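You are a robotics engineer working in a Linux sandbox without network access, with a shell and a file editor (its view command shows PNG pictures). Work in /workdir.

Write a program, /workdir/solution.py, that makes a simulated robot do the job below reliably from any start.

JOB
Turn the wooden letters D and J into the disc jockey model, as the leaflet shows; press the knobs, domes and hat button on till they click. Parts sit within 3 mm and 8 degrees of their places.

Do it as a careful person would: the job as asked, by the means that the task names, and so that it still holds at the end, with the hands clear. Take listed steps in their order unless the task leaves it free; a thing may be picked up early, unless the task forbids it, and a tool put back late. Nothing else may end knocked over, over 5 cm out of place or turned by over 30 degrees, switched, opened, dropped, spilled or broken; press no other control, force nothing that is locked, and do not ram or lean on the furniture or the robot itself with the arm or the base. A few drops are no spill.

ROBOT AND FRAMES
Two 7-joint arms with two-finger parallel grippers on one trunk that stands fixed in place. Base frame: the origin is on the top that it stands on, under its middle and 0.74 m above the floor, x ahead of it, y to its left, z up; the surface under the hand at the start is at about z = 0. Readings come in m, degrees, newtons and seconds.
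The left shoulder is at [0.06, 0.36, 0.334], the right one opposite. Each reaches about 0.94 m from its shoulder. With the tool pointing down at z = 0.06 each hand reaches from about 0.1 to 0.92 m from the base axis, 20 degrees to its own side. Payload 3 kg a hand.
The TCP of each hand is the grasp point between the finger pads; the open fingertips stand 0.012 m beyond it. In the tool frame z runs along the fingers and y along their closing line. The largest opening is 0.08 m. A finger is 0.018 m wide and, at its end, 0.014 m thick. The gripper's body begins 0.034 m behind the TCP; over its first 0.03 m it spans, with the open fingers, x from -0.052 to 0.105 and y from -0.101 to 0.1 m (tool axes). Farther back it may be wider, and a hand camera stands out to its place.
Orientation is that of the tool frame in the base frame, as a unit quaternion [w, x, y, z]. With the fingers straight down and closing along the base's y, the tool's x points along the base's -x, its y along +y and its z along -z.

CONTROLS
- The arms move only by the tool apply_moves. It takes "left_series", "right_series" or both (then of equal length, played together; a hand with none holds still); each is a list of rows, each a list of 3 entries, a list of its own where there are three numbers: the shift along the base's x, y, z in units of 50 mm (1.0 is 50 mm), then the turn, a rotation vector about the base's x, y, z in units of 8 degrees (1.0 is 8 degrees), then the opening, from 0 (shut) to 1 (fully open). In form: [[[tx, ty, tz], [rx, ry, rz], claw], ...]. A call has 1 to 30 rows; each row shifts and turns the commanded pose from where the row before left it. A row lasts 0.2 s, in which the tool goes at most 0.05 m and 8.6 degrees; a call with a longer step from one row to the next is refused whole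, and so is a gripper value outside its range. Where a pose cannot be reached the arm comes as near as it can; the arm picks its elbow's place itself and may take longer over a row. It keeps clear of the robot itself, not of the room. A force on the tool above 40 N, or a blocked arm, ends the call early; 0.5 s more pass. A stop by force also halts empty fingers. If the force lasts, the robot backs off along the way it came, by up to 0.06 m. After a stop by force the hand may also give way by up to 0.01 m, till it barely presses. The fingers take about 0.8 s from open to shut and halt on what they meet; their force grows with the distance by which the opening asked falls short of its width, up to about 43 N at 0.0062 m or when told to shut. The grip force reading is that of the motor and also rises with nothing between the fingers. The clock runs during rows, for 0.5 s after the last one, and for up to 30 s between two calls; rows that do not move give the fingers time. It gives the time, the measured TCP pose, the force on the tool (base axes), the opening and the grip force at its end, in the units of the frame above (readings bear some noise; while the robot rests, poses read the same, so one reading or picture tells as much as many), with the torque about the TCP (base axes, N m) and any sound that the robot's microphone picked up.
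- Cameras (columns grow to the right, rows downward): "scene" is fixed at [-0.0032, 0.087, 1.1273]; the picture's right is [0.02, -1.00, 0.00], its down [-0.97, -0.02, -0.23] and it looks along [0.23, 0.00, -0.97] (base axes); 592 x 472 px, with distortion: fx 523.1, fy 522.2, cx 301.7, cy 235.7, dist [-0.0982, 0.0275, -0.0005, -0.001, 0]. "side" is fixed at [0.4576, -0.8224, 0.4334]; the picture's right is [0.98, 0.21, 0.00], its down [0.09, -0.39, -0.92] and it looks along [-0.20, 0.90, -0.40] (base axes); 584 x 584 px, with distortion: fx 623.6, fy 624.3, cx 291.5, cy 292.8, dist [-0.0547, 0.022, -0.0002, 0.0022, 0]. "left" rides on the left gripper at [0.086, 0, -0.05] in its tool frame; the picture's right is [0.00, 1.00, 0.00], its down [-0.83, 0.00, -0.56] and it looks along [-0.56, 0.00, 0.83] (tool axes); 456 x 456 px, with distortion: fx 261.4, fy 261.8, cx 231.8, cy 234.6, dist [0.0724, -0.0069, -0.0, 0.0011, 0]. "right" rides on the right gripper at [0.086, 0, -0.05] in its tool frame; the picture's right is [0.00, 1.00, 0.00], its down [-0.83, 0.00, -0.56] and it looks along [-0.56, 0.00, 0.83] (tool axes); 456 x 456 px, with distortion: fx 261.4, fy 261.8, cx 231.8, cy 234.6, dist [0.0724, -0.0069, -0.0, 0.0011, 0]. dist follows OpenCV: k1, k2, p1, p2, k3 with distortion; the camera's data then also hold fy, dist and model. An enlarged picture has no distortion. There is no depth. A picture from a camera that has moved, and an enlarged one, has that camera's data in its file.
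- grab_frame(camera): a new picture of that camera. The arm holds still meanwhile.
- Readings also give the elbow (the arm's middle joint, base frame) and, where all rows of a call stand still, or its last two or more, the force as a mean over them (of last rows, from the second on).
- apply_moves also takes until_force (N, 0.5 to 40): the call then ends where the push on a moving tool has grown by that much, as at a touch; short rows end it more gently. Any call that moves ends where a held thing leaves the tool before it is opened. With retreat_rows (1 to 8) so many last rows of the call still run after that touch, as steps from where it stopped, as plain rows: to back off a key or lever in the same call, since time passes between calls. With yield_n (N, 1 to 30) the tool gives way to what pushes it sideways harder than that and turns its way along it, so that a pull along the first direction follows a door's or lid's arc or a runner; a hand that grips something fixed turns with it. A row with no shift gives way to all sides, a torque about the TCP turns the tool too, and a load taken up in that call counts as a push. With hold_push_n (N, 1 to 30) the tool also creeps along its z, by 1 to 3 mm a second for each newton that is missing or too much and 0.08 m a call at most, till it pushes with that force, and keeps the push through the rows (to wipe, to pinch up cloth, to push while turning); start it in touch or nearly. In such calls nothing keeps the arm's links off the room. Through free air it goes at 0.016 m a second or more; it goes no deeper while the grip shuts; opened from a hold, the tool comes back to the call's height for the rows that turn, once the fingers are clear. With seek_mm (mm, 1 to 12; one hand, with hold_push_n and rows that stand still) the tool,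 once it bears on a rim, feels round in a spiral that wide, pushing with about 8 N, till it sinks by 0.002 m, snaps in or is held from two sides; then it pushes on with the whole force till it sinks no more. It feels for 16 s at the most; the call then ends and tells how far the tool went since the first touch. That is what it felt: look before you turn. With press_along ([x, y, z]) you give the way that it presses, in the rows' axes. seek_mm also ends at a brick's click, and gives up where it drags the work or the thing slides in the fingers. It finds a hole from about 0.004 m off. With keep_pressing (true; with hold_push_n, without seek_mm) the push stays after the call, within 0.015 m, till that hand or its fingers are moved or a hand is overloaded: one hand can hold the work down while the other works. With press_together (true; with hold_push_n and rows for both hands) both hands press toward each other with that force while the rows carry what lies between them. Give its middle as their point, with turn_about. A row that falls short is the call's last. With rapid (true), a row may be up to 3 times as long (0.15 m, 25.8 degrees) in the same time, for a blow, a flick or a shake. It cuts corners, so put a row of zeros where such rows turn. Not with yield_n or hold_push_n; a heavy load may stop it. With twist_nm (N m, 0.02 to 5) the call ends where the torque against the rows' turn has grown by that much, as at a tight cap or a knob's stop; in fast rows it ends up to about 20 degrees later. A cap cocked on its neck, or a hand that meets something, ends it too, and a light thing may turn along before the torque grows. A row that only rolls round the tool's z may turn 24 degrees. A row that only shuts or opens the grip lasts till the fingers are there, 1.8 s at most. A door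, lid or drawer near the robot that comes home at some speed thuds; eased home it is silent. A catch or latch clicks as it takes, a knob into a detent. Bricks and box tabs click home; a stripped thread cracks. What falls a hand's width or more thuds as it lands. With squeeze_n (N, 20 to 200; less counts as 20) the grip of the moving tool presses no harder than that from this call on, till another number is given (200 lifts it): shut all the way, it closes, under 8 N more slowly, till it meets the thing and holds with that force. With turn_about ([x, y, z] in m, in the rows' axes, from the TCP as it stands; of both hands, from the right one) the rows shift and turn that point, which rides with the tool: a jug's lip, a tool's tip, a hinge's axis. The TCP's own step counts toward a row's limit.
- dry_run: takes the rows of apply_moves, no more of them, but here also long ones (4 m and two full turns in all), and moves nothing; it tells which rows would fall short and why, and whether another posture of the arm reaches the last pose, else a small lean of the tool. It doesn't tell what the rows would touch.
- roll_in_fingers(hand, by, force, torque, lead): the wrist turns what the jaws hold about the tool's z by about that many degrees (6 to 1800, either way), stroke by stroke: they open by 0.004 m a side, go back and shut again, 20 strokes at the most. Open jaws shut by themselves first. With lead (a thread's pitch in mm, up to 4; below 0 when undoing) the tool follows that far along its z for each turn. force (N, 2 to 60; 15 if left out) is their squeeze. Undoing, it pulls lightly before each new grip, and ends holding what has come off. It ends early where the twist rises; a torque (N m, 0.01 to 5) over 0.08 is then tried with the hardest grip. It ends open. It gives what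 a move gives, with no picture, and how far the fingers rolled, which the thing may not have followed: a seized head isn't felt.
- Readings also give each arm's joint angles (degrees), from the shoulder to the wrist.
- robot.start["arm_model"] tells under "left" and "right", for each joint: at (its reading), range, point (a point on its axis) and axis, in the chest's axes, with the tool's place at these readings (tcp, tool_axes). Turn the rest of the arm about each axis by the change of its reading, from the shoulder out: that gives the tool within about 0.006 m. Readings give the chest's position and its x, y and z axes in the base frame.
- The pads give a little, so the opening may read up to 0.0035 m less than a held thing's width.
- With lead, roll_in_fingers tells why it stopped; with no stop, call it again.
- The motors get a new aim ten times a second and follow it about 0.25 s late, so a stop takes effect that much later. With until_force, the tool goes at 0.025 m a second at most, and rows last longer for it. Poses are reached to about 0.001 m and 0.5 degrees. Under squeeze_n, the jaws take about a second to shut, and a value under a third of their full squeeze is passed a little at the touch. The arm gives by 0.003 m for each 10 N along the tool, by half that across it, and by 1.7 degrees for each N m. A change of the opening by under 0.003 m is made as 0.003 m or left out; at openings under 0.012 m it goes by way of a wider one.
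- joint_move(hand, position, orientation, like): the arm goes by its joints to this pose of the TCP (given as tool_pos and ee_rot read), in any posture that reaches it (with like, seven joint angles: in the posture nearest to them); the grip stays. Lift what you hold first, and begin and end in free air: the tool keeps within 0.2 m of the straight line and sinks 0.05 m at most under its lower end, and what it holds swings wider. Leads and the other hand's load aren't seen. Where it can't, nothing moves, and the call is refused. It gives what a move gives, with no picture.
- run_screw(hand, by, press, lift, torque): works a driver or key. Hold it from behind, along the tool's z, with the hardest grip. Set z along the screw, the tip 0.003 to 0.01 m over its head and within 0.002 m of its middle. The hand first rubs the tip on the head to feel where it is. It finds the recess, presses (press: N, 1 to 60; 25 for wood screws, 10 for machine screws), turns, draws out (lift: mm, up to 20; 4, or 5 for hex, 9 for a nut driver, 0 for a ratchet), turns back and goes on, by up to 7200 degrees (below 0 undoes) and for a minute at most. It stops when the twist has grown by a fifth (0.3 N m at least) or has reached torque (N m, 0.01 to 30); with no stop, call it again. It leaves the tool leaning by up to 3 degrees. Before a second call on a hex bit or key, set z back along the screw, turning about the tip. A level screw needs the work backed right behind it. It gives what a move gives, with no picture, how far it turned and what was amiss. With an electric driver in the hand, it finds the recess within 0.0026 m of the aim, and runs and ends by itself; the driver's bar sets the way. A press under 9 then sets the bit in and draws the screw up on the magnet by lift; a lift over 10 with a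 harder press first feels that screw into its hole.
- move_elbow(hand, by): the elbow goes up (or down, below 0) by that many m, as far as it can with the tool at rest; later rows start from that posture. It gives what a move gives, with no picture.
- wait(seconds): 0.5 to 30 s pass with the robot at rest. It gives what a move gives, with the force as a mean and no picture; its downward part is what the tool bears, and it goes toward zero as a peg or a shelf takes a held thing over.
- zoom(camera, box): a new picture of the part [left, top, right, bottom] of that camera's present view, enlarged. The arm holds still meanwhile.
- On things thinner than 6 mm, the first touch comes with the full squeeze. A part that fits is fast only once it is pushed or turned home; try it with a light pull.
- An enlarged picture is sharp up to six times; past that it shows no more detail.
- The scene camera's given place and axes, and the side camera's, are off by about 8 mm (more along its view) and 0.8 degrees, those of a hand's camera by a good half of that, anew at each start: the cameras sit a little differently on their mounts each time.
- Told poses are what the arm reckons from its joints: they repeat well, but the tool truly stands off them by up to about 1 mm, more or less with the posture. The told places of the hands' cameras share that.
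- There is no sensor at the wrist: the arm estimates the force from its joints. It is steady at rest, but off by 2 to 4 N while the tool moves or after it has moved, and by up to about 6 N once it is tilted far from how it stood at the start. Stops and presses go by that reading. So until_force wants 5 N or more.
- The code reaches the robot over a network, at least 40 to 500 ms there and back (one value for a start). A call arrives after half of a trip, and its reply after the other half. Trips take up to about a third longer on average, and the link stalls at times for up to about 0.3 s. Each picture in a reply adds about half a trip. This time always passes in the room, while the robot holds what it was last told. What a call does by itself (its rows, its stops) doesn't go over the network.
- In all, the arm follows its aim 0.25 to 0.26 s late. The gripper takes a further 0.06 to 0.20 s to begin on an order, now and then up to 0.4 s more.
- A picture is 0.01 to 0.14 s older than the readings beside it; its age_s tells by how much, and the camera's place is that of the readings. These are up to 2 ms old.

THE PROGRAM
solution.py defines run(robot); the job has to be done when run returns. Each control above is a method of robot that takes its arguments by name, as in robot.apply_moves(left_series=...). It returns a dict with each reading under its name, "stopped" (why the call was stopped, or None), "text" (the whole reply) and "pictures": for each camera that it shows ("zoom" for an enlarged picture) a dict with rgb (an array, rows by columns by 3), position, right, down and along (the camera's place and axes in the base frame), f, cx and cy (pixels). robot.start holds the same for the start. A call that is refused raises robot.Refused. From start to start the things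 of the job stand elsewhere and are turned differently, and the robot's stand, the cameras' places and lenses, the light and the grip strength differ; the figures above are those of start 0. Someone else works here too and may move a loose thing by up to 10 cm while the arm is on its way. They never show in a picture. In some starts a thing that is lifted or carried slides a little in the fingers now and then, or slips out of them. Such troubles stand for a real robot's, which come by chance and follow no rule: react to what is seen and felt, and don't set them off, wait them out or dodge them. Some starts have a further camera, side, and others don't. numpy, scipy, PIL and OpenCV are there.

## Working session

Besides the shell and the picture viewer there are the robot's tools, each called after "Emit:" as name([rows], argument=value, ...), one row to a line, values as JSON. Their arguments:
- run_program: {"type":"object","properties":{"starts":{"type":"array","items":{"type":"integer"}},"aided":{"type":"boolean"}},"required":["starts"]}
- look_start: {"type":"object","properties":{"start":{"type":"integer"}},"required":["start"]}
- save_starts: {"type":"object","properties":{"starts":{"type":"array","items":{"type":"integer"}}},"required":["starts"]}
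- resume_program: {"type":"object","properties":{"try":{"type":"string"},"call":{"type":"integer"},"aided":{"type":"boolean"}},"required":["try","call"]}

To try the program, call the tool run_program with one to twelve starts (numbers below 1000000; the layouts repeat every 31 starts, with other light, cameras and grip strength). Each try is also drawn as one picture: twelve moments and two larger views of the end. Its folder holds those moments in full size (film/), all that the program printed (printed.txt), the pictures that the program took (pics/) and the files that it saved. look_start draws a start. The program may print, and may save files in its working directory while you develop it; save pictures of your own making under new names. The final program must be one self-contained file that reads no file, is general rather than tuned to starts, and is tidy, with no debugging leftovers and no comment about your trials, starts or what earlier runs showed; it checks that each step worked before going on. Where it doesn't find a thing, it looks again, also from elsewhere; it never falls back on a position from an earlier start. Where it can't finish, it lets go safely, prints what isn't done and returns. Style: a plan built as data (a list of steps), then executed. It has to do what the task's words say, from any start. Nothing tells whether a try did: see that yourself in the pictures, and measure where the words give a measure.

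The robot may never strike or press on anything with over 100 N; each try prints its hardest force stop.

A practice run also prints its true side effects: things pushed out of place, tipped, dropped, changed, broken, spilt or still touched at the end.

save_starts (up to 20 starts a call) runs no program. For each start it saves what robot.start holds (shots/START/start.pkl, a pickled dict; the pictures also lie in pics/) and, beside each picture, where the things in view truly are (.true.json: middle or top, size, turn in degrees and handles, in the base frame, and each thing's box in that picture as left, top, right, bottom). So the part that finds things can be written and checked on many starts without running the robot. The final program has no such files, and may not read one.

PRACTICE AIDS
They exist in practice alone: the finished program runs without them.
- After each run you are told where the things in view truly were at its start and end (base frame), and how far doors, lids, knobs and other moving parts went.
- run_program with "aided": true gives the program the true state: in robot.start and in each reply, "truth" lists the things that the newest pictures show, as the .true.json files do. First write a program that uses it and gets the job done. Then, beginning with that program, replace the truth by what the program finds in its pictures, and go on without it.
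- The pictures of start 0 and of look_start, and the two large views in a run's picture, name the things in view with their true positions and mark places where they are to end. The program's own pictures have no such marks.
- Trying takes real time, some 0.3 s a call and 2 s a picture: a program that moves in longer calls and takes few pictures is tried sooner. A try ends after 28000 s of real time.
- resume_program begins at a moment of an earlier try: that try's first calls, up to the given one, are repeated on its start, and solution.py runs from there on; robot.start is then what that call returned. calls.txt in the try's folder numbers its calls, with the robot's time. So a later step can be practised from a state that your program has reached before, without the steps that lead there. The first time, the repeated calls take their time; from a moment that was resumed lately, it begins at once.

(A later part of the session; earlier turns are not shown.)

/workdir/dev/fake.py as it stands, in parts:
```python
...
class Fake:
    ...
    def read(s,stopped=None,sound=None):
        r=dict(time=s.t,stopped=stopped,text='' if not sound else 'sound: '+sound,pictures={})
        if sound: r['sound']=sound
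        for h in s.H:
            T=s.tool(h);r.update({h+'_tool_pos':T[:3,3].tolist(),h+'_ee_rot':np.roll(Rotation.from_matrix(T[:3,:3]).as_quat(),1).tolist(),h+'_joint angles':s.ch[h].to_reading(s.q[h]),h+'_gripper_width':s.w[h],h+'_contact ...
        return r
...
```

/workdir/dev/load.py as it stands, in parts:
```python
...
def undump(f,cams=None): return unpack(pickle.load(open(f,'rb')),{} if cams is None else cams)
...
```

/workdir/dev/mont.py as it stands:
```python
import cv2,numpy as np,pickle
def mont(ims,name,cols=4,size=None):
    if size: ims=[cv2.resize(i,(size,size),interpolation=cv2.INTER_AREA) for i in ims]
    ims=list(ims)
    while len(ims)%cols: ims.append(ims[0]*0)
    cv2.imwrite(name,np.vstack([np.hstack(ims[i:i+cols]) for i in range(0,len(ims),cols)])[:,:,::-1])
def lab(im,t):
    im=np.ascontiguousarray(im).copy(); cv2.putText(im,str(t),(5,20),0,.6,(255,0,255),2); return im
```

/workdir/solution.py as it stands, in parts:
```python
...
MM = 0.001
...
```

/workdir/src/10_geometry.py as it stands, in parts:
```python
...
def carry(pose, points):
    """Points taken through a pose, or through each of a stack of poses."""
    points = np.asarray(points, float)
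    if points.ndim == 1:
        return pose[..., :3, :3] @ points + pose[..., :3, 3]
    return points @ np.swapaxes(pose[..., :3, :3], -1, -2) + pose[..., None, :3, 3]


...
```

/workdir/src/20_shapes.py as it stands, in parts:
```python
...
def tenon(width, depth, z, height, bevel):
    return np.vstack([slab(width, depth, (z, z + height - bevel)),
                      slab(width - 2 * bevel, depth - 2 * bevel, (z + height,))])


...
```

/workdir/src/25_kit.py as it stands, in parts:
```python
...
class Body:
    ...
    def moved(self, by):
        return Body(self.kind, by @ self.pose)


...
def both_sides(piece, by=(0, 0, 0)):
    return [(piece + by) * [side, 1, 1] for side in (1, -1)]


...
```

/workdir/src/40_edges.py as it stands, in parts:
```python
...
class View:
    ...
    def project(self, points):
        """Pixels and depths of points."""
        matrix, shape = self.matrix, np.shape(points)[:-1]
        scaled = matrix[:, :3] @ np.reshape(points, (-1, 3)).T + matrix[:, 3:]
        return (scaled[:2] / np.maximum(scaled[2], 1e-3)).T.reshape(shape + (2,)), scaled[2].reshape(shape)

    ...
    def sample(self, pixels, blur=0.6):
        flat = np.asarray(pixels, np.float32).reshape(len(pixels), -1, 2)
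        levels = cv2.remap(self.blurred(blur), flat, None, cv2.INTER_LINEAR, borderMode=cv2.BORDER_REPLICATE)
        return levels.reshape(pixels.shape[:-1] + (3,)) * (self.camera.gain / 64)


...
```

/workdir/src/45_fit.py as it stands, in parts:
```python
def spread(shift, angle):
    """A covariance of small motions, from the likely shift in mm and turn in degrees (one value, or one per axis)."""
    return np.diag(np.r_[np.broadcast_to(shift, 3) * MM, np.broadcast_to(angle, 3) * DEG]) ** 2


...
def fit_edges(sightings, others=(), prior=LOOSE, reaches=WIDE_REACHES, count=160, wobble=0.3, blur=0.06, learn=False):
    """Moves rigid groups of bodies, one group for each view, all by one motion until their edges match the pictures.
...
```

```bash
cd /workdir; cat src/57_hull.py src/58_search.py; cat dev/hooks.py dev/e4.py dev/build.sh dev/sim.py
```

```text
# ----------------------------------------------------------------------------
# Finding painted things
# ----------------------------------------------------------------------------

class Sight:
    """A view read for paints, with what is known already screened out."""
    STRIDE = 4

    def __init__(self, view, bodies, corner):
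        self.view = view
        columns, rows = (np.arange(0, size, self.STRIDE) + 1.5 for size in view.size)
        rays = view.rays(np.stack(np.meshgrid(columns, rows), -1).reshape(-1, 2))
        cover, colour = np.full(len(rays), np.inf), np.full(len(rays), UNSEEN)
        for body in in_the_way(bodies + view.riders, view.eye, rays):
            depth, _, colours = trace_body(body, view.eye, rays)
            colour = np.where(depth < cover, colours if body.kind.pinches or body.kind.colour == WOOD else BACKDROP, colour)
            cover = np.minimum(cover, depth)
        centres, radii = np.float32(view.balls[:, :3] - view.eye), np.float32(view.balls[:, 3:])
        along = centres @ np.float32(unit(rays)).T
        hit = along > np.sqrt(np.maximum(dot(centres, centres)[:, None] - (radii + 0.012) ** 2, 0))
        arm = np.where(hit, along - radii / 2, np.inf).min(0, initial=np.inf) / norm(rays)
        colour[arm < cover], cover = BACKDROP, np.minimum(cover, arm)
        ground = corner - view.eye + rays * view.eye[2] / np.minimum(rays[:, 2:], -1e-3)
        colour[np.isinf(cover) & np.any((ground[:, :2] < 0.005) | (ground[:, :2] > TABLE - 0.005), 1)] = BACKDROP
        self.cover = ndimage.minimum_filter(np.float32(cover).reshape(len(rows), -1), 3)
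        colour = ndimage.minimum_filter(np.uint8(colour).reshape(len(rows), -1), 3)
        colour = colour.repeat(self.STRIDE, 0).repeat(self.STRIDE, 1)[:view.size[1], :view.size[0]]
        self.labels = view.labels.copy()
        self.labels[(view.labels == colour) & (colour != WOOD)] = UNSEEN
        self.labels[(colour == BACKDROP) & np.isin(view.labels, (WHITE, BLACK))] = BACKDROP

    def labels_at(self, points):
        pixels, depth = self.view.project(points)
        inside = self.view.holds(pixels) & (depth > 0.03)
        x, y = np.round(pixels[inside]).astype(int).T
        labels = np.full(len(points), UNSEEN)
        labels[inside] = np.where(depth[inside] < self.cover[y // self.STRIDE, x // self.STRIDE], self.labels[y, x], UNSEEN)
        return labels


@dataclass(eq=False)
class Blob:
    """A lump of space that shows one paint from every side."""
    colour: int
    points: np.ndarray
    volume: float

    @property
    def centre(self):
        return self.points.mean(0)

    def may_be(self, kind):
        return kind.colour == self.colour and 0.2 < self.volume / kind.volume < 15


def solid_paints(sights, points):
    """For each point of a box-shaped grid, the paint that the views agree on; wood where they don't."""
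    votes = np.zeros((UNSEEN + 1, len(points)), np.uint8)
    ends = box_corners(points[None, [0, -1]])
    for sight in sights:
        pixels, depth = sight.view.project(ends)
        if depth.min() < 0.03 or np.all((pixels.max(0) > 0) & (pixels.min(0) < sight.view.size)):
            alive = np.nonzero(votes[WOOD] < 3)[0]
            votes[sight.labels_at(points[alive]), alive] += 1
    paint, count = votes[:WOOD].argmax(0), votes[:WOOD].max(0)
    against = votes[WOOD] + votes[BACKDROP] * (paint < WHITE)
    return np.uint8(np.where((count >= 2) & (against <= count // 3) & (2 * count >= votes[:WOOD].sum(0)), paint, WOOD))


def find_blobs(sights, low, high, step):
    origin = np.asarray(low) + step / 2
    paints = np.full(np.ceil((high - origin) / step).astype(int), WOOD, np.uint8)
    for i, j in itertools.product(range(0, paints.shape[0], 40), range(0, paints.shape[1], 40)):
        tile = paints[i:i + 40, j:j + 40]
        tile.flat = solid_paints(sights, origin + step * (np.argwhere(tile == WOOD) + (i, j, 0)))
    blobs = []
    for colour in np.unique(paints[paints != WOOD]):
        lumps = ndimage.label(paints == colour, np.ones((3, 3, 3)))[0]
        for index, box in enumerate(ndimage.find_objects(lumps), 1):
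            cells = np.argwhere(lumps[box] == index) + [side.start for side in box]
            blobs.append(Blob(int(colour), origin + step * cells, len(cells) * step ** 3))
    return sorted(blobs, key=lambda blob: -blob.volume)


def spread_out(points, count):
    """Indices of points that lie as far apart as may be."""
    chosen, distance = [0], norm(points - points[0])
    for _ in range(min(count, len(points)) - 1):
        chosen.append(distance.argmax())
        distance = np.minimum(distance, norm(points - points[chosen[-1]]))
    return np.array(chosen)


class Outline:
    """A blob's paint in one view: samples of its border, and for each pixel the way to where the paint may be."""

    def __init__(self, sight, blob):
        self.view = view = sight.view
        pixels, depth = view.project(blob.points)
        self.scale = view.focal[0] * MM / max(depth.mean(), 0.03)
        self.step = max(1.0, 0.6 * self.scale)
        self.origin = pixels.min(0) - 40 * self.scale
        shape = np.minimum((pixels.max(0) + 40 * self.scale - self.origin) / self.step, 500).astype(int)
        grid = self.origin + self.step * np.stack(np.indices(shape), -1)
        labels = sight.labels_at(view.eye + view.rays(grid.reshape(-1, 2)) * depth.mean()).reshape(shape)
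        lumps = ndimage.label(ndimage.binary_opening(labels == blob.colour))[0]
        touched = lumps[self.cells(pixels)]
        own = np.isin(lumps, touched[touched > 0])
        border = grid[own & ~ndimage.binary_erosion(own)]
        self.border = border[spread_out(border, 36)] if len(border) > 12 else None
        self.border_terms = None if self.border is None else np.float32(np.c_[-2 * self.border, np.ones(len(self.border))])
        barred = (labels == WOOD) | ((labels == BACKDROP) & (blob.colour < WHITE))
        nearest = ndimage.distance_transform_edt(barred, return_distances=False, return_indices=True)
        self.pull = np.moveaxis(nearest - np.indices(shape), 0, -1) * self.step
        self.shape = shape

    def cells(self, pixels):
        return tuple(np.moveaxis(np.round((pixels - self.origin) / self.step).astype(int), -1, 0))

    def misses(self, points):
        """For sets of model points: those that should move in the picture, and by how many pixels."""
        pixels = self.view.project(points)[0]
        outside = self.pull[self.cells(np.clip(pixels[:, :40], self.origin, self.origin + (self.shape - 1) * self.step))]
        nearest = np.argmin(self.border_terms @ np.float32([*np.moveaxis(pixels, -1, 0), dot(pixels, pixels)]).swapaxes(0, 1), -1)
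        uncovered = self.border - np.take_along_axis(pixels, nearest[..., None], 1)
        return (np.concatenate([points[:, :40], np.take_along_axis(points, nearest[..., None], 1)], 1),
                np.concatenate([outside, uncovered], 1))


def guess_poses(kind, blob, outlines, count, rng):
    """Unlike poses in which a kind's paint fills the outlines, the likeliest first."""
    points, _, colours = kind.shape.skin
    paint = points[colours == kind.colour]
    paint, hull = paint[spread_out(paint, 120)], points[spread_out(points, 30)]
    ups = [up for up in itertools.product((0, 1, -1), repeat=3) if 0 < np.abs(up).sum() < 3]
    rots = np.concatenate([turn(2, np.arange(12) * 30 * DEG) @ rot_onto(up, UP) for up in ups])
    places = np.vstack([np.tile(blob.centre, (len(rots), 1)), rng.choice(blob.points, len(rots))])
    rots = np.concatenate([rots, rots])
    poses = frame(rots, places - rots @ paint.mean(0))
    for width, keep in ((12, 432), (8, 300), (6, 200), (4, 150), (3, 120), (3, 100), (2, 80), (2, 80), (2, 80)):
        centres, cloud = carry(poses, paint.mean(0)), carry(poses, paint)
        square = np.diag([1 / (20 * MM)] * 3 + [1 / (25 * DEG)] * 3) ** 2 * 4
        slope, cost = 0, 0
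        for outline in outlines:
            moving, offsets = outline.misses(cloud)
            size = norm(offsets) / outline.scale
            jacobian = motion_jacobian(outline.view, moving, unit(offsets), centres[:, None]) / outline.scale
            weighted = np.swapaxes(jacobian, 1, 2) / (width ** 2 + size ** 2)[:, None]
            square, slope = square + weighted @ jacobian, slope + weighted @ size[..., None]
            cost += np.log1p((size / width) ** 2).mean(-1) / len(outlines)
        poses = nudged(poses, 1.3 * np.linalg.solve(square, slope)[..., 0], centres)
        lowest = carry(poses, hull)[..., 2].min(-1)
        cost += np.log1p((np.minimum(lowest + 2 * MM, 0) / (8 * MM)) ** 2)
        order = np.argsort(cost)[:keep]
        poses, cost = poses[order], cost[order]
    chosen = []
    for pose in poses[cost < cost[0] + 0.35]:
        if not any(alike(kind, pose, other, 4 * MM, 25 * DEG) for other in chosen):
            chosen.append(pose)
    return chosen[:count]


def alike(kind, a, b, distance, angle):
    shift, turned = gap(a @ kind.symmetries, b)
    return norm(carry(a, kind.shape.centre) - carry(b, kind.shape.centre)) < distance and turned.min() < angle


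def colour_match(body, sights):
    """How well the pictures show the body's colours where they should, from 0 to 1; its small marks count, too."""
    points, normals, colours = body.shape.skin
    points, normals = carry(body.pose, points), normals @ body.pose[:3, :3].T
    likes, which = [np.zeros(0)], [np.zeros(0, int)]
    for sight in sights:
        rays = points - sight.view.eye
        seen = (dot(unit(rays), normals) < -0.25) & (colours != HOLE) & (sight.labels_at(points) != UNSEEN)
        seen[seen] = trace_body(body, sight.view.eye, rays[seen])[0] > 0.998
        if seen.any():
            rgb = sight.view.sample(sight.view.project(points[seen])[0][:, None])[:, 0]
            likes.append(likeness(shades(rgb), colours[seen], 1.5))
            which.append(colours[seen])
    likes, which = np.concatenate(likes), np.concatenate(which)
    weights = np.bincount(which)[which] ** -0.5
    return likes @ weights / max(weights.sum(), 1e-6)


@dataclass
class Finding:
    body: Body
    fit: Fit
    colour: float

    @property
    def evidence(self):
        found, sought = self.fit.support.sum(0)
        return (found - 0.8 * (sought - found)) * self.colour


def search(kinds, blob, sights, known, rng):
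    """The ways in which any of the kinds may lie in a blob, the best first."""
    outlines = [outline for outline in (Outline(sight, blob) for sight in sights) if outline.border is not None]
    if len(outlines) < 2:
        return []

    def tried(body):
        fit = fit_edges([(sight.view, [body]) for sight in sights], known, spread(4, 12), (4, 2.5, 1.5, 0.8), 100, 0.6)
        return Finding(body.moved(fit.motion), fit, colour_match(body.moved(fit.motion), sights))

    findings = [tried(Body(kind, pose)) for kind in kinds for pose in guess_poses(kind, blob, outlines, 24, rng)]
    for _ in range(3):
        findings.sort(key=lambda finding: -finding.evidence)
        if findings[0].fit.share < 0.8:
            for body in [finding.body for finding in findings[:4]] * 3:
                motion = rng.normal(0, [1.5 * MM] * 3 + [12 * DEG] * 3)
                findings.append(tried(body.moved(nudged(np.eye(4), motion, blob.centre))))
    return sorted(findings, key=lambda finding: -finding.evidence)


def beyond_doubt(findings):
    """Whether the best finding fits well and has no rival."""
    best = findings[0]
    rivals = [other.evidence for other in findings if other.body.kind is not best.body.kind
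              or not alike(best.body.kind, other.body.pose, best.body.pose, 5 * MM, 25 * DEG)]
    return (best.fit.share > 0.75 and best.colour > 0.6 and len(best.fit.support) > 2
            and max(rivals, default=0) < 0.8 * best.evidence)


# ---- development hooks
import pickle,time
np.set_printoptions(suppress=True,linewidth=200,precision=3)
KINDS={k:v for k,v in globals().items() if isinstance(v,Kind)}
KNAME={v:k for k,v in KINDS.items()}
def pack(o):
    if isinstance(o,View): return dict(_='view',raw=o.raw,focal=o.focal,middle=o.middle,told=o.told,riders=pack(o.riders),balls=o.balls,cam=id(o.camera),corr=o.camera.correction,cov=o.camera.covariance,gain=o.camera.gain)
    if isinstance(o,Body): return dict(_='body',kind=KNAME[o.kind],pose=o.pose)
    if isinstance(o,Kind): return dict(_='kind',kind=KNAME[o])
    if isinstance(o,(list,tuple)): return [pack(x) for x in o]
    if isinstance(o,dict): return {k:pack(x) for k,x in o.items()}
    return o
def dump(name,**kw): pickle.dump(pack(kw),open(name+'.pkl','wb'))
T0=time.time()
def say(cell,*a): print('[%4.0f|%4.0f]'%(cell.reply['time'],time.time()-T0),*a,flush=True)
def desc(b):
    R=b.pose[:3,:3];return '%s(%.0f,%.0f,%.1f)y%.0f%s'%(KNAME[b.kind][:7],*(b.centre/MM),np.arctan2(R[1,0],R[0,0])/DEG,'' if R[2,2]>.999 else '^%.0f'%(np.arccos(R[2,2])/DEG))
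ALLVIEWS=[]
_snap=Hand.snap
def snap(self,box):
    v=_snap(self,box);ALLVIEWS.append(v);return v
Hand.snap=snap
KIT=[LEG,LEG,DESK,RECORD,RECORD,MIXER,KNOB,KNOB,TROUSERS,SHIRT,REACHING_ARM,RAISED_ARM,HEAD,HAT,HEADPHONES,BUTTON,SPEAKER,SPEAKER,DOME,DOME]
def run(robot):
    c=Cell(robot); c.first_look()
    for h in c.hands: h.calibrate()
    views=c.survey(); c.find_furniture(views)
    missing=c.take_stock(KIT,views); say(c,'missing',[KNAME[k] for k in missing],'looks',len(ALLVIEWS)-40,[h.camera.gain.round(2) for h in c.hands])
    n=len(ALLVIEWS);st=c.model[0];sv=[]
    for k in range(3):
        h=c.go_look(st.cloud,[v[0] for v in sv],distances=(.27,))
        if h: sv.append([h.zoom_on(st.cloud,.015)]+h.tiles(2)+[h.zoom_on(carry(st.pose,np.array([[x,y,22]])*MM),.028) for x,y in((43,33),(-43,33),(43,-33),(-43,-33))])
    dump('stock',views=views,close=ALLVIEWS[40:n],calib=ALLVIEWS[:8],stage=sv,loose=c.loose,model=c.model,furniture=c.furniture,cloth=c.cloth,corner=c.corner)
#!/bin/bash
# usage: build.sh [extra dev files]  -> /workdir/solution.py
cd /workdir; cat src/[1-9]*.py "$@" > solution.py; python -c "compile(open('/workdir/solution.py').read(),'s','exec')" && wc -l solution.py
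"""python dev/sim.py script.py layout : runs a dev script on the fake robot"""
import sys;sys.path.insert(0,'/workdir/dev')
from fake import *
import fake,os
n=int(sys.argv[2]);src=open('/workdir/dev/hooks.py').read().replace("KINDS={k:v for k,v in globals().items() if isinstance(v,Kind)}","")
import load
os.makedirs(f'/workdir/tmp/sim{n}',exist_ok=True)
lay=f'/workdir/tmp/layout{n}.pkl'
if os.path.exists(lay): bodies=[Body(KINDS[k],p) for k,p in pickle.load(open(lay,'rb'))]
else:
    bodies=[Body(KINDS[k],p) for k,p,_ in pickle.load(open(f'/workdir/tmp/bodies{n}.pkl','rb'))]+[Body(STAGE,frame(turn(2,-26*DEG),[.222,.081,0])),Body(BOARD,frame(pos=[.29,.362,0])),Body(PEG_BOARD,frame(pos=[.29,-.198,0]))]
exec(src,vars(load));exec(open(sys.argv[1]).read(),vars(load))
r=Fake(n,true_corner(n),bodies,tints={BOARD:np.array([170,138,100.]),PEG_BOARD:np.array([170,138,100.])})
os.chdir(f'/workdir/tmp/sim{n}');load.run(r)
```

```bash
cd /workdir; cat dev/load.py dev/ba2.py tmp/s14.py; cat dev/fake.py
```

```text
import glob,os,pickle,sys
_d=os.path.dirname(os.path.abspath(__file__))
for _f in sorted(glob.glob(_d+'/../src/[1-9]*.py')): exec(compile(open(_f).read(),_f,'exec'))
from mont import *
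def start(s): return pickle.load(open(f'{_d}/../shots/{s}/start.pkl','rb'))
def proj(pic,P):
    C=np.array([pic['right'],pic['down'],pic['along']]); X=(np.asarray(P,float)-pic['position'])@C.T
    u=X[...,:2]/X[...,2:]
    if 'dist' in pic:
        k=pic['dist'];r=(u**2).sum(-1,keepdims=True);u=u*(1+k[0]*r+k[1]*r*r)
    return u*[pic['f'],pic.get('fy',pic['f'])]+[pic['cx'],pic['cy']],X[...,2]
def ray(pic,uv):
    u0=(np.asarray(uv,float)-[pic['cx'],pic['cy']])/[pic['f'],pic.get('fy',pic['f'])];u=u0
    if 'dist' in pic:
        k=pic['dist']
        for i in range(10): r=(u**2).sum(-1,keepdims=True);u=u0/(1+k[0]*r+k[1]*r*r)
    return u[...,:1]*pic['right']+u[...,1:]*pic['down']+pic['along']
def tri(obs):
    A=np.zeros((3,3));b=np.zeros(3)
    for pic,uv in obs:
        d=unit(ray(pic,uv));M=np.eye(3)-np.outer(d,d);A+=M;b+=M@pic['position']
    P=np.linalg.solve(A,b);return P.round(4),[float(norm(proj(pic,P)[0]-uv).round(1)) for pic,uv in obs]
def onz(pic,uv,z=0):
    d=ray(pic,uv);return (pic['position']+d*((z-pic['position'][2])/d[...,2:])).round(4)
def ortho(pic,z=0,res=.002,x=(.85,-.2),y=(1.0,-.9)):
    X,Y=np.meshgrid(np.arange(x[0],x[1],-res),np.arange(y[0],y[1],-res),indexing='ij')
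    u,d=proj(pic,np.stack([X,Y,X*0+z],-1));u[d<0]=-9
    return cv2.remap(pic['rgb'],u[...,0].astype('f4'),u[...,1].astype('f4'),cv2.INTER_LINEAR)
def undist(p):
    K=np.array([[p['f'],0,p['cx']],[0,p.get('fy',p['f']),p['cy']],[0,0,1]]);q=dict(p);q['rgb']=cv2.undistort(p['rgb'],K,np.array(p['dist']));q.pop('dist');return q
np.set_printoptions(suppress=True,linewidth=200,precision=3)
def truth(s):
    import json
    T={}
    for cam in ('scene','side','left','right'):
        try:
            for t in json.load(open(f'{_d}/../shots/{s}/pics/000_{cam}.true.json'))['things']:
                if not any(np.allclose(u['centre'],t['centre']) for u in T.get(t['name'],[])): T.setdefault(t['name'],[]).append(t)
        except FileNotFoundError: pass
    return T
KINDS={k:v for k,v in globals().items() if isinstance(v,Kind)}
KNAME={v:k for k,v in KINDS.items()}
def unpack(o,cams):
    if isinstance(o,dict):
        t=o.get('_')
        if t=='view':
            if o['cam'] not in cams: c=cams[o['cam']]=Camera();c.correction,c.covariance,c.gain=o['corr'],o['cov'],o['gain']
            v=View.__new__(View);v.raw=o['raw'];v.focal=o['focal'];v.middle=o['middle'];v.told=o['told'];v.riders=unpack(o['riders'],cams);v.balls=o['balls'];v.camera=cams[o['cam']];v.size=np.array(v.raw.shape[1::-1]);return v
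        if t=='body': return Body(KINDS[o['kind']],o['pose'])
        if t=='kind': return KINDS[o['kind']]
        return {k:unpack(x,cams) for k,x in o.items()}
    if isinstance(o,list): return [unpack(x,cams) for x in o]
    return o
def undump(f,cams=None): return unpack(pickle.load(open(f,'rb')),{} if cams is None else cams)
def overlay(v,bodies,others=(),scale=1,col=(0,255,255),n=300):
    im=cv2.resize(np.clip(v.rgb,0,255).astype('u1'),None,fx=scale,fy=scale,interpolation=cv2.INTER_CUBIC)
    for b in bodies:
        e=visible_edges(v,b,[o for o in list(bodies)+list(others) if o is not b],n)
        for p in v.project(carry(b.pose,e.points(b.shape)))[0]: cv2.circle(im,tuple(np.round(((p+.5)*scale-.5)*8).astype(int)),7*scale,(255,0,0) if b.kind is HEADPHONES else col,-1,cv2.LINE_AA,3)
    return im
def survey(s,run='009'):
    d=undump(f'{_d}/../runs/{run}_start{s}/survey.pkl');V=d['views']
    if run=='009':
      for cam in (V[0].camera,V[-1].camera):
        W=[]
        for v in V:
            if v.camera is cam:
                for f in v.riders[:2]:
                    p,z=v.project(carry(f.pose,np.array([[11,20,-22],[10,17,-16]])*MM));ok=v.holds(p)
                    if ok.any(): W.append(v.sample(p[ok][:,None],2)[:,0])
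        W=np.vstack(W);W=W[W.max(1)<245];w=np.median(W/W.mean(1,keepdims=True),0);cam.gain=(1/w).astype('f4')

    return d
LPAL=np.array([(255,0,0),(255,130,0),(255,255,0),(0,200,0),(0,220,220),(0,0,255),(140,0,220),(255,130,200),(255,255,255),(0,0,0),(120,105,90),(128,128,128),(50,50,50),(60,60,90)],'u1')
TN={'toy speaker':SPEAKER,'desk leg':LEG,'toy record':RECORD,'desk top':DESK,'mixer block':MIXER,'trouser block':TROUSERS,'shirt block':SHIRT,'reaching arm':REACHING_ARM,'raised arm':RAISED_ARM,'j-shaped head':HEAD,'d-shaped hat':HAT,'toy headphones':HEADPHONES,'mixer knob':KNOB,'model stage':STAGE}
def desc(b):
    R=b.pose[:3,:3];return '%s(%.0f,%.0f,%.1f) yaw %.0f up[%.2f %.2f %.2f] low %.1f'%(KNAME[b.kind],*(b.centre/MM),np.arctan2(R[1,0],R[0,0])/DEG,*R[2],b.cloud[:,2].min()/MM)
def crop_overlay(v,bodies,c,r,others=(),size=200):
    p,z=v.project(c);h=r*v.focal[0]/z;k=size/(2*h);M=np.array([[k,0,size/2-k*p[0]],[0,k,size/2-k*p[1]]]);im=cv2.warpAffine(np.clip(v.rgb,0,255).astype('u1'),M,(size,size),flags=cv2.INTER_AREA if k<1 else cv2.INTER_CUBIC)
    for b in bodies:
        e=visible_edges(v,b,others,200 if b.shape.radius<.1 else 3000)
        for q in v.project(carry(b.pose,e.points(b.shape)))[0]: cv2.circle(im,tuple(np.round((q*k+M[:,2])*8).astype(int)),6,(255,0,0) if b.kind is HEADPHONES else (0,255,255),-1,cv2.LINE_AA,3)
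    return im
from load import *
def corners_of(pieces): return np.vstack([p for _,p in pieces])*MM
def ba(build,theta,sets,sd=1.0,reaches=(2,1,.6,.4,.4),wob=.25,count=500,verbose=True,prior=(3,2)):
    """build(**theta)->pieces ; sets=[[pose,views,others]] ; views sharing an eye share a wobble"""
    names=list(theta);t=np.array([theta[n] for n in names],float);t0=t.copy();nt=len(t)
    eyes=[];own={}
    for k,(p,vs,o) in enumerate(sets):
        for v in vs:
            key=(k,)+tuple(v.told[:3,3].round(3))
            if key not in eyes: eyes.append(key)
            own[k,id(v)]=eyes.index(key)
    n=nt+6*len(sets)+3*len(eyes);W=np.zeros((len(eyes),3))
    for reach in reaches:
        kind=Kind(build(**dict(zip(names,t))));C=kind.shape.corners
        dC=[(corners_of(build(**dict(zip(names,t+np.eye(nt)[i]*.01))))-C)/.01 for i in range(nt)]
        J=[];r=[];w=[]
        for k,(pose,vs,others) in enumerate(sets):
            for v in vs:
                e_=own[k,id(v)];b=Body(kind,shifted(pose,W[e_]));e=visible_edges(v,b,others,count)
                if len(e.share)<4: continue
                P=carry(b.pose,e.points(b.shape));px,z=v.project(P);sc=v.focal[0]*MM/np.median(z)
                off,cl=match_edges(v,e,px,max(2.5,reach*sc));j=np.zeros((len(P),n));m=motion_jacobian(v,P,e.across,Body(kind,pose).centre)
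                j[:,nt+6*k:nt+6*k+6]=m;o=nt+6*len(sets)+3*e_;j[:,o:o+3]=m[:,:3]
                for i in range(nt): d=dC[i][e.ends[:,0]]*(1-e.share[:,None])+dC[i][e.ends[:,1]]*e.share[:,None];j[:,i]=dot(d@pose[:3,:3].T,m[:,:3])
                nz=max(.7,max(.06,reach/4)*sc);J.append(j/nz);r.append(off/nz);w.append(cl*e.weight*min(1,60/len(P)))
        J,r,w=map(np.concatenate,(J,r,w));S=np.r_[np.full(nt,sd),np.tile([prior[0]*MM]*3+[prior[1]*DEG]*3,len(sets)),np.full(3*len(eyes),wob*MM)]**-2.;x0=np.r_[t-t0,np.zeros(6*len(sets)),W.ravel()];x=np.zeros(n)
        for wd,pw in ((3,1),(2,1),(1.5,1),(1.5,2),(1.5,2)):
            tr=w/(1+((r-J@x)/wd)**2)**pw;H=np.diag(S)+J.T@(J*tr[:,None]);x=np.linalg.solve(H,J.T@(tr*r)-S*x0)
        t+=x[:nt];W+=x[nt+6*len(sets):].reshape(-1,3)
        for k,s in enumerate(sets): s[0]=nudged(s[0],x[nt+6*k:nt+6*k+6],Body(kind,s[0]).centre)
    sdv=np.sqrt(np.diag(np.linalg.inv(H)))
    if verbose: print(' '.join('%s=%.2f(%.2f)'%a for a in zip(names,t,sdv)),'| inl %.2f wob %.2f'%((w*(abs(r)<1.5)).sum()/w.sum(),W.std()/MM))
    return dict(zip(names,t)),Kind(build(**dict(zip(names,t))))
def stage(w=250,d=160,h=18,px=43,py=-37,pr=3,ph=10,tx=96,ty=30,tw=18,td=8,th=11,bv=1.2):
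    return painted('wood', slab(w, d, (0, h)), *both_sides(peg(pr, h, ph, bv), (px, py, 0)),*(tenon(tw, td, h, th, bv) + (x, ty, 0) for x in (-tx, 0, tx)))
import sys;sys.path.insert(0,'dev')
from ba2 import *
d=undump('runs/010_start4/stock.pkl');st=d['model'][0];oth=d['loose']+d['furniture']
V=[v for g in d['stage'] for v in g]
for sym in (0,1):
    b=Body(STAGE,st.pose@frame(turn(2,sym*np.pi)));f=fit_edges([(v,[b]) for g in d['stage'] for v in g[:5]],oth,spread((6,6,.5),(.2,.2,2)),(10,6,3,1.5,.8),400);print(desc(b.moved(f.motion)),f.share,f.support.sum(0))
    if sym==0: best=b.moved(f.motion)
sets=[[best.pose,V,oth]]
th,k=ba(stage,dict(w=250,d=160,h=18,px=43,py=-37,pr=3,ph=10,tx=96,ty=30,tw=18,td=8,th=11,bv=1.2),sets,count=1500,sd=2)
b=Body(k,sets[0][0]);print(b.pose)
ims=[]
for g in d['stage']:
    for v,p in ((g[7],(43,-37,23)),(g[8],(-43,-37,23)),(g[6],(0,30,23))): ims.append(crop_overlay(v,[b],carry(b.pose,np.array(p)*MM),.016,size=330))
    for p in ((125,80,9),(-125,-80,9),(125,-80,9)):
        P=carry(b.pose,np.array(p)*MM);v=max(g[1:5],key=lambda v:v.holds(v.project(P)[0]));ims.append(crop_overlay(v,[b],P,.025,size=330))
mont(ims,'tmp/a.png',6)
"""Offline stand-in for the robot: kinematics, crude contacts, z-buffer pictures."""
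from load import *
import copy
RGB={'yellow':(215,175,30),'green':(70,150,70),'blue':(40,75,180),'purple':(105,55,160),'teal':(40,160,160),'red':(200,40,38),'orange':(230,105,35),'pink':(225,115,165),'wood':(185,135,80),'white':(205,203,200),'black':(40,38,38),'grey':(150,150,150),'hole':(45,35,30)}
PAL=np.array([RGB[k] for k in COLOUR_INDEX],float)
_F={}
def faces(shape):
    if shape not in _F:
        out=[];T=shape.triangles
        for pl,pc in zip(shape.planes,shape.plane_piece):
            t=T[(T[:,3]==pc)&(T[:,4:]@pl[:3]>1-1e-6)][:,:3].astype(int);P=shape.corners[np.unique(t)]
            if len(P)<3: continue
            c=P.mean(0);u=unit(P[0]-c);v=np.cross(pl[:3],u);out.append((P[np.argsort(np.arctan2((P-c)@v,(P-c)@u))],pl[:3].astype(float),shape.colours[pc]))
        _F[shape]=(out,np.array([o[1] for o in out]),np.array([o[0][0] for o in out]))
    return _F[shape]
def clipz(P,z=.015):
    if P[:,2].min()>z: return P
    o=[]
    for a,b in zip(P,np.roll(P,-1,0)):
        if a[2]>z:o.append(a)
        if (a[2]>z)!=(b[2]>z): o.append(a+(b-a)*(z-a[2])/(b[2]-a[2]))
    return np.array(o)
LIGHT=unit([.3,.4,1.])
def render(pose,f,cx,cy,W,H,bodies,corner,rng,tints={}):
    S=2;f*=S;cx=(cx+.5)*S-.5;cy=(cy+.5)*S-.5;W*=S;H*=S
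    xs=((np.arange(W)-cx)/f).astype('f4');ys=((np.arange(H)-cy)/f).astype('f4');inv=np.zeros((H,W),'f4');idx=np.zeros((H,W),'i2');cols=[np.array([150,146,140.])]
    def face(P,n,col):
        P=clipz(P)
        if len(P)<3: return
        u=P[:,:2]/P[:,2:]*f+[cx,cy];lo=np.maximum(np.floor(u.min(0)),0).astype(int);hi=np.minimum(np.ceil(u.max(0))+1,[W,H]).astype(int)
        if (hi<=lo).any(): return
        n=(n/(n@P[0])).astype('f4');X_,Y_=xs[None,lo[0]:hi[0]],ys[lo[1]:hi[1],None];d=n[0]*X_+(n[1]*Y_+n[2]);m=d>inv[lo[1]:hi[1],lo[0]:hi[0]]
        if len(P)>8:
            k=np.zeros(m.shape,'u1');cv2.fillConvexPoly(k,np.round((u-lo)*16).astype('i4'),1,8,4);m&=k>0
        else:
            c=P.mean(0)
            for e in np.cross(P,np.roll(P,-1,0)):
                e=(e*np.sign(e@c)).astype('f4');m&=e[0]*X_>=-(e[1]*Y_+e[2])
        inv[lo[1]:hi[1],lo[0]:hi[0]][m]=d[m];idx[lo[1]:hi[1],lo[0]:hi[0]][m]=len(cols);cols.append(col)
    I=inverse(pose);x,y=corner[:2]
    face(carry(I,[(x,y,0),(x-.8,y,0),(x-.8,y-1.4,0),(x,y-1.4,0)]),I[:3,2],np.array([175,153,124.]))
    for b in bodies:
        T=I@b.pose;c=carry(T,b.shape.centre);r=b.shape.radius
        if c[2]<-r or (c[2]>r*1.2 and ((abs(c[0]/c[2]-xs.mean())>np.ptp(xs)/2+r*2/(c[2]-r)) or (abs(c[1]/c[2]-ys.mean())>np.ptp(ys)/2+r*2/(c[2]-r)))): continue
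        F,N,P0=faces(b.shape);Nc=N@T[:3,:3].T;Nw=N@b.pose[:3,:3].T
        for i in np.nonzero(np.sum(Nc*carry(T,P0),1)<-1e-7)[0]: face(carry(T,F[i][0]),Nc[i],tints.get(b.kind,PAL[F[i][2]])*(.62+.38*Nw[i]@LIGHT))
    im=cv2.resize(np.array(cols,'f4')[idx],(W//S,H//S),interpolation=cv2.INTER_AREA)
    return np.clip(im+rng.normal(0,1.5,im.shape[:2]+(1,)),0,255).astype('u1')
class Refused(Exception): pass
class Fake:
    Refused=Refused
    def __init__(s,n,corner,bodies=(),blank=False,tints={},seed=0,start_=None):
        s.start=start_ or start(n);s.corner=np.array(corner);s.bodies=list(bodies);s.blank=blank;s.rng=np.random.default_rng(seed);s.t=0;s.tints=tints;s.n=0
        s.bodies.append(Body(LEAFLET,frame(pos=s.corner+LEAFLET_FROM_CORNER)))
        s.H=('left','right');s.ch={h:Chain(h,s.start) for h in s.H};s.q={h:s.ch[h].from_reading(s.start[h+'_joint angles']) for h in s.H};s.w={h:.08 for h in s.H};s.held={h:None for h in s.H}
        s.mount={h:frame(rot_of(s.rng.normal(0,.25*DEG,3)),s.rng.normal(0,2.5*MM,3)) for h in s.H};s.warn=[];s.hook=None
    def tool(s,h): return s.ch[h].tool(s.q[h])
    def read(s,stopped=None,sound=None):
        r=dict(time=s.t,stopped=stopped,text='' if not sound else 'sound: '+sound,pictures={})
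        if sound: r['sound']=sound
        for h in s.H:
            T=s.tool(h);r.update({h+'_tool_pos':T[:3,3].tolist(),h+'_ee_rot':np.roll(Rotation.from_matrix(T[:3,:3]).as_quat(),1).tolist(),h+'_joint angles':s.ch[h].to_reading(s.q[h]),h+'_gripper_width':s.w[h],h+'_contact_force':[0,0,0],h+'_torque':[0,0,0],h+'_grip_force':40 if s.held[h] else 0})
        return r
    def fingers(s,h): return [Body(FINGER,s.tool(h)@frame(turn(2,a))@frame(pos=s.w[h]/2*Y)) for a in(0,np.pi)]
    def space(s,h):
        o='left' if h=='right' else 'right';c=s.ch[o];held=[x[0] for x in s.held.values() if x]
        keep=~ON_HAND&(BALL_LINK<8)
        return Space([b for b in s.bodies if b not in held],np.zeros((0,3)),s.corner,np.c_[c.balls(c.links(s.q[o])),BALL_RADIUS-.01][keep])
    def check(s,h,sp,what):
        a,b=sp.arm_gaps(s.ch[h],s.q[h][None]);g=sp.hand_gaps(s.tool(h),s.w[h])
        if min(a[0],b[0])<-.002 or min(g)<-.0012: s.warn.append((s.n,what,h,a[0].round(4),b[0].round(4),g.round(4)));print('  !! contact',s.warn[-1])
    def ride(s,h):
        if s.held[h]: s.held[h][0].pose=s.tool(h)@s.held[h][1]
    def joint_move(s,hand,position,orientation,like=None):
        s.n+=1;c=s.ch[hand];T=frame(Rotation.from_quat(np.roll(orientation,-1)).as_matrix(),position)
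        if s.rng.random()<.03: raise Refused('it found no way there')
        q,ok=c.follow((c.from_reading(like)+s.rng.normal(0,.03,7))[None],T)
        if not ok[0]: q,ok=c.follow(c.from_reading(like)[None],T)
        if not ok[0]: raise Refused('no posture')
        q0=s.q[hand];sp=s.space(hand);s.t+=1.2+.025*abs(q[0]-q0).max()/DEG;k=len(s.warn)
        for u in np.linspace(0,1,10)[1:]:
            s.q[hand]=q0+u*(q[0]-q0)
            if len(s.warn)==k: s.check(hand,sp,'joint')
        s.ride(hand)
        if s.hook: s.hook(s,hand,'joint')
        return s.read()
    def wait(s,seconds): s.t+=seconds;return s.read()
    def dry_run(s,**kw): return {}
    def blocked(s,h,kw): return False
    def released(s,h,b): pass
    def apply_moves(s,left_series=None,right_series=None,**kw):
        s.n+=1;h='left' if left_series else 'right';rows=left_series or right_series;assert len(rows)<=30;c=s.ch[h];T=s.tool(h);sp=s.space(h);s.t+=.6;k=len(s.warn);s.sound=None
        for d,w,claw in rows:
            assert norm(np.array(d))<=1.0001 and norm(np.array(w))<=1.07 and 0<=claw<=1
            s.t+=.2
            if any(d) or any(w):
                T=frame(rot_of(np.array(w)*8*DEG)@T[:3,:3],T[:3,3]+np.array(d)*.05);q,ok=c.follow(s.q[h][None],T)
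                if not ok[0]: print('  !! row short',h,s.n);s.warn.append((s.n,'short'));return s.read('the arm was blocked')
                s.q[h]=q[0];s.ride(h)
                if s.blocked(h,kw): return s.read('touch',s.sound)
                if len(s.warn)==k: s.check(h,sp,'line')
            want=claw*.08
            if s.held[h] and want>s.w[h]: b=s.held[h][0];s.held[h]=None;s.released(h,b)
            if not s.held[h]:
                if want<s.w[h]-1e-4:
                    s.t+=.8
                    for b in s.bodies:
                        P=carry(inverse(T),b.cloud);P=P[(abs(P[:,0])<.009)&(P[:,2]>-.006)&(P[:,2]<.012)&(abs(P[:,1])<s.w[h]/2+.001)]
                        if len(P)>2 and np.ptp(P[:,1])>want:
                            want=np.ptp(P[:,1]);b.pose=shifted(b.pose,-T[:3,1]*(P[:,1].max()+P[:,1].min())/2);s.held[h]=(b,inverse(T)@b.pose);break
                s.w[h]=want
        if s.hook: s.hook(s,h,'line')
        return s.read(None,s.sound)
    def zoom(s,camera,box):
        s.n+=1;s.t+=.3;p=s.start['pictures'][camera];H,W=p['rgb'].shape[:2];assert box[0]>=-1e-6 and box[1]>=-1e-6 and box[2]<=W+1e-6 and box[3]<=H+1e-6,box
        told=s.tool(camera)@CAMERA_MOUNT if camera in s.H else View(p,None).told
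        u=(np.reshape(box,(2,2))-[p['cx'],p['cy']])/p['f'];m=u.mean(0);m=m/(1+p['dist'][0]*(m@m));f=p['f']*W/(box[2]-box[0]);cx,cy=np.array([W,H])/2-m*f
        if s.blank: rgb=np.zeros((H,W,3),'u1')
        else: rgb=render(told@s.mount.get(camera,np.eye(4)),f,cx,cy,W,H,s.bodies+s.fingers('left')+s.fingers('right'),s.corner,s.rng,s.tints)
        return dict(text='',stopped=None,pictures={'zoom':dict(rgb=rgb,f=f,cx=cx,cy=cy,position=told[:3,3],right=told[:3,0],down=told[:3,1],along=told[:3,2])})
DESK_AT={0:(.255,.402),1:(.305,.152),2:(.255,.402),3:(.305,.352),4:(.305,.252),5:(.305,.452),6:(.305,.352),7:(.305,.252),8:(.305,.552),9:(.305,.152),10:(.305,.352),11:(.305,.252),12:(.255,.402),13:(.305,.402),14:(.305,.452),15:(.305,.552),16:(.305,.402),17:(.305,.552),18:(.305,.452),19:(.305,.152),20:(.255,.402),21:(.305,.402),22:(.305,.152),23:(.255,.402),24:(.305,.252),25:(.305,.502),26:(.255,.352),27:(.305,.352),28:(.255,.402),29:(.305,.402),30:(.305,.552)}
def true_corner(n): return np.r_[np.array(DESK_AT[n%31])+(.42,.375),0]
```

```bash
cd /workdir; cat > tmp/s15.py <<'E'
import sys;sys.path.insert(0,'dev')
from ba2 import *
d=undump('runs/010_start4/stock.pkl');st=d['model'][0];oth=d['loose']+d['furniture']
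V=[v for g in d['stage'] for v in g]
b=st;f=fit_edges([(v,[b]) for g in d['stage'] for v in g[:5]],oth,spread((6,6,.5),(.2,.2,2)),(10,6,3,1.5,.8),400);best=b.moved(f.motion)
# ortho at z=18 in stage frame
ims=[]
for g in d['stage']:
    v=g[0]
    xs,ys=np.meshgrid(np.arange(-135,135,.3),np.arange(90,-90,-.3));P=carry(best.pose,np.stack([xs,ys,xs*0+18],-1).reshape(-1,3)*MM)
    im=v.sample(v.project(P)[0].reshape(xs.shape+(2,))).clip(0,255).astype('u1').copy()
    for x,y in((43,-37),(-43,-37),(0,30),(96,30),(-96,30)): cv2.drawMarker(im,(int((x+135)/.3),int((90-y)/.3)),(0,255,255),cv2.MARKER_CROSS,12,1)
    ims.append(im)
mont(ims,'tmp/a.png',2)
E
python tmp/s15.py
```

```text
(no output)
```

View /workdir/tmp/a.png

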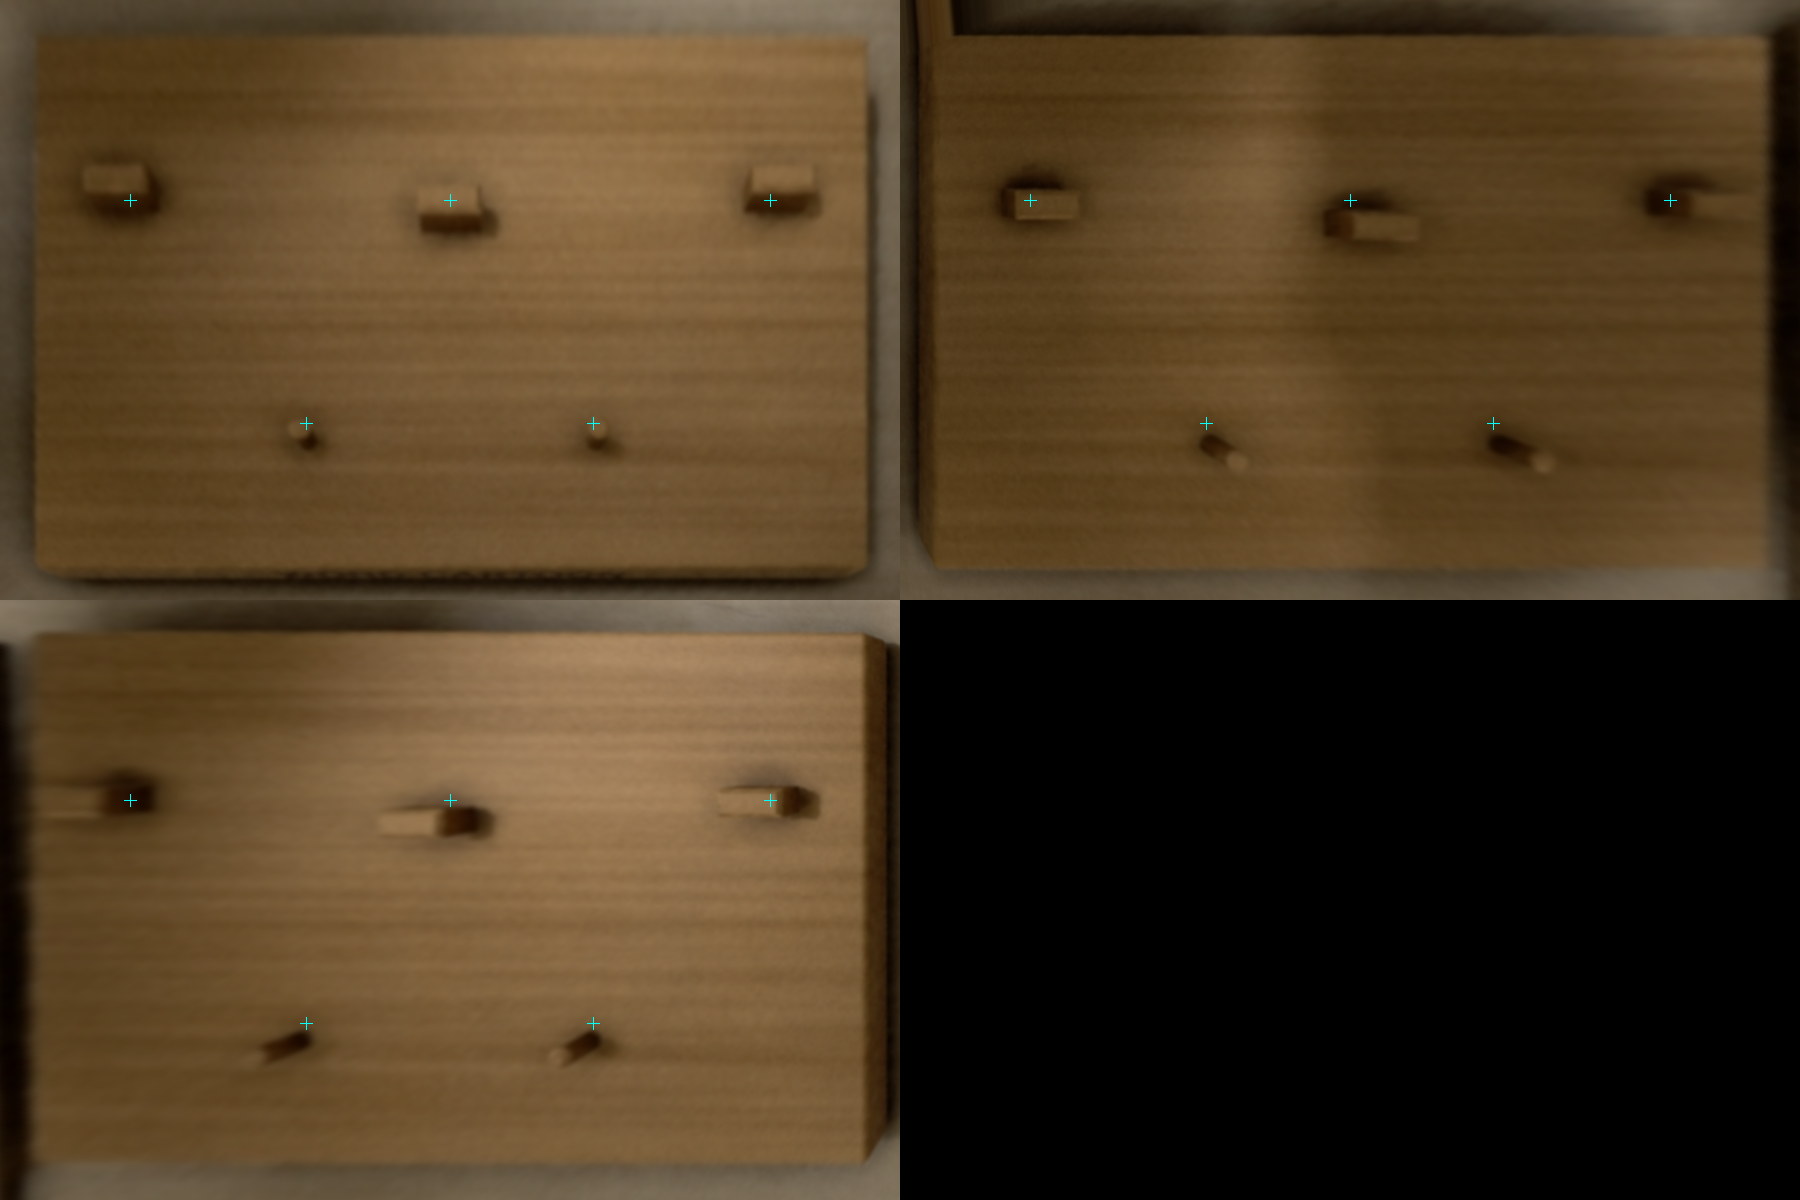

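```bash
cd /workdir; python - <<'E'
import re
s=open('dev/ba2.py').read()
s=s.replace("th=11,bv=1.2):","th=11,bv=1.2,my=24,mw=18,mh=11):").replace("*(tenon(tw, td, h, th, bv) + (x, ty, 0) for x in (-tx, 0, tx)))","*both_sides(tenon(tw, td, h, th, bv),(tx,ty,0)),tenon(mw,td,h,mh,bv)+(0,my,0))")
open('dev/ba2.py','w').write(s)
s=open('tmp/s14.py').read()
s=s.replace("py=-37,pr","py=-42,my=24,mw=18,mh=11,pr").replace("(43,-37,23)","(43,-42,23)").replace("(-43,-37,23)","(-43,-42,23)").replace("(0,30,23)","(0,24,23)")
s=s.replace("for p in ((125,80,9),(-125,-80,9),(125,-80,9))","for p in ((96,30,23),(-96,30,23),(125,-80,9))")
open('tmp/s14.py','w').write(s)
E
python tmp/s14.py
```

```text
STAGE(288,-69,13.7) yaw 89 up[0.00 -0.00 1.00] low -1.0 0.7714788693477967 [2625.144 3402.743]
STAGE(288,-68,13.7) yaw -91 up[0.00 0.00 1.00] low -1.3 0.6549805989828087 [2229.708 3404.235]
w=249.15(0.22) d=159.03(0.14) h=15.94(0.19) px=43.07(0.04) py=-42.20(0.06) my=23.85(0.05) mw=18.13(0.08) mh=9.31(0.06) pr=2.93(0.02) ph=10.20(0.06) tx=96.17(0.10) ty=29.86(0.06) tw=18.14(0.13) td=8.03(0.04) th=9.28(0.08) bv=-0.02(0.02) | inl 0.83 wob 0.20
[[ 0.025 -1.    -0.001  0.288]
 [ 1.     0.025  0.    -0.069]
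 [-0.    -0.001  1.     0.002]
 [ 0.     0.     0.     1.   ]]
```

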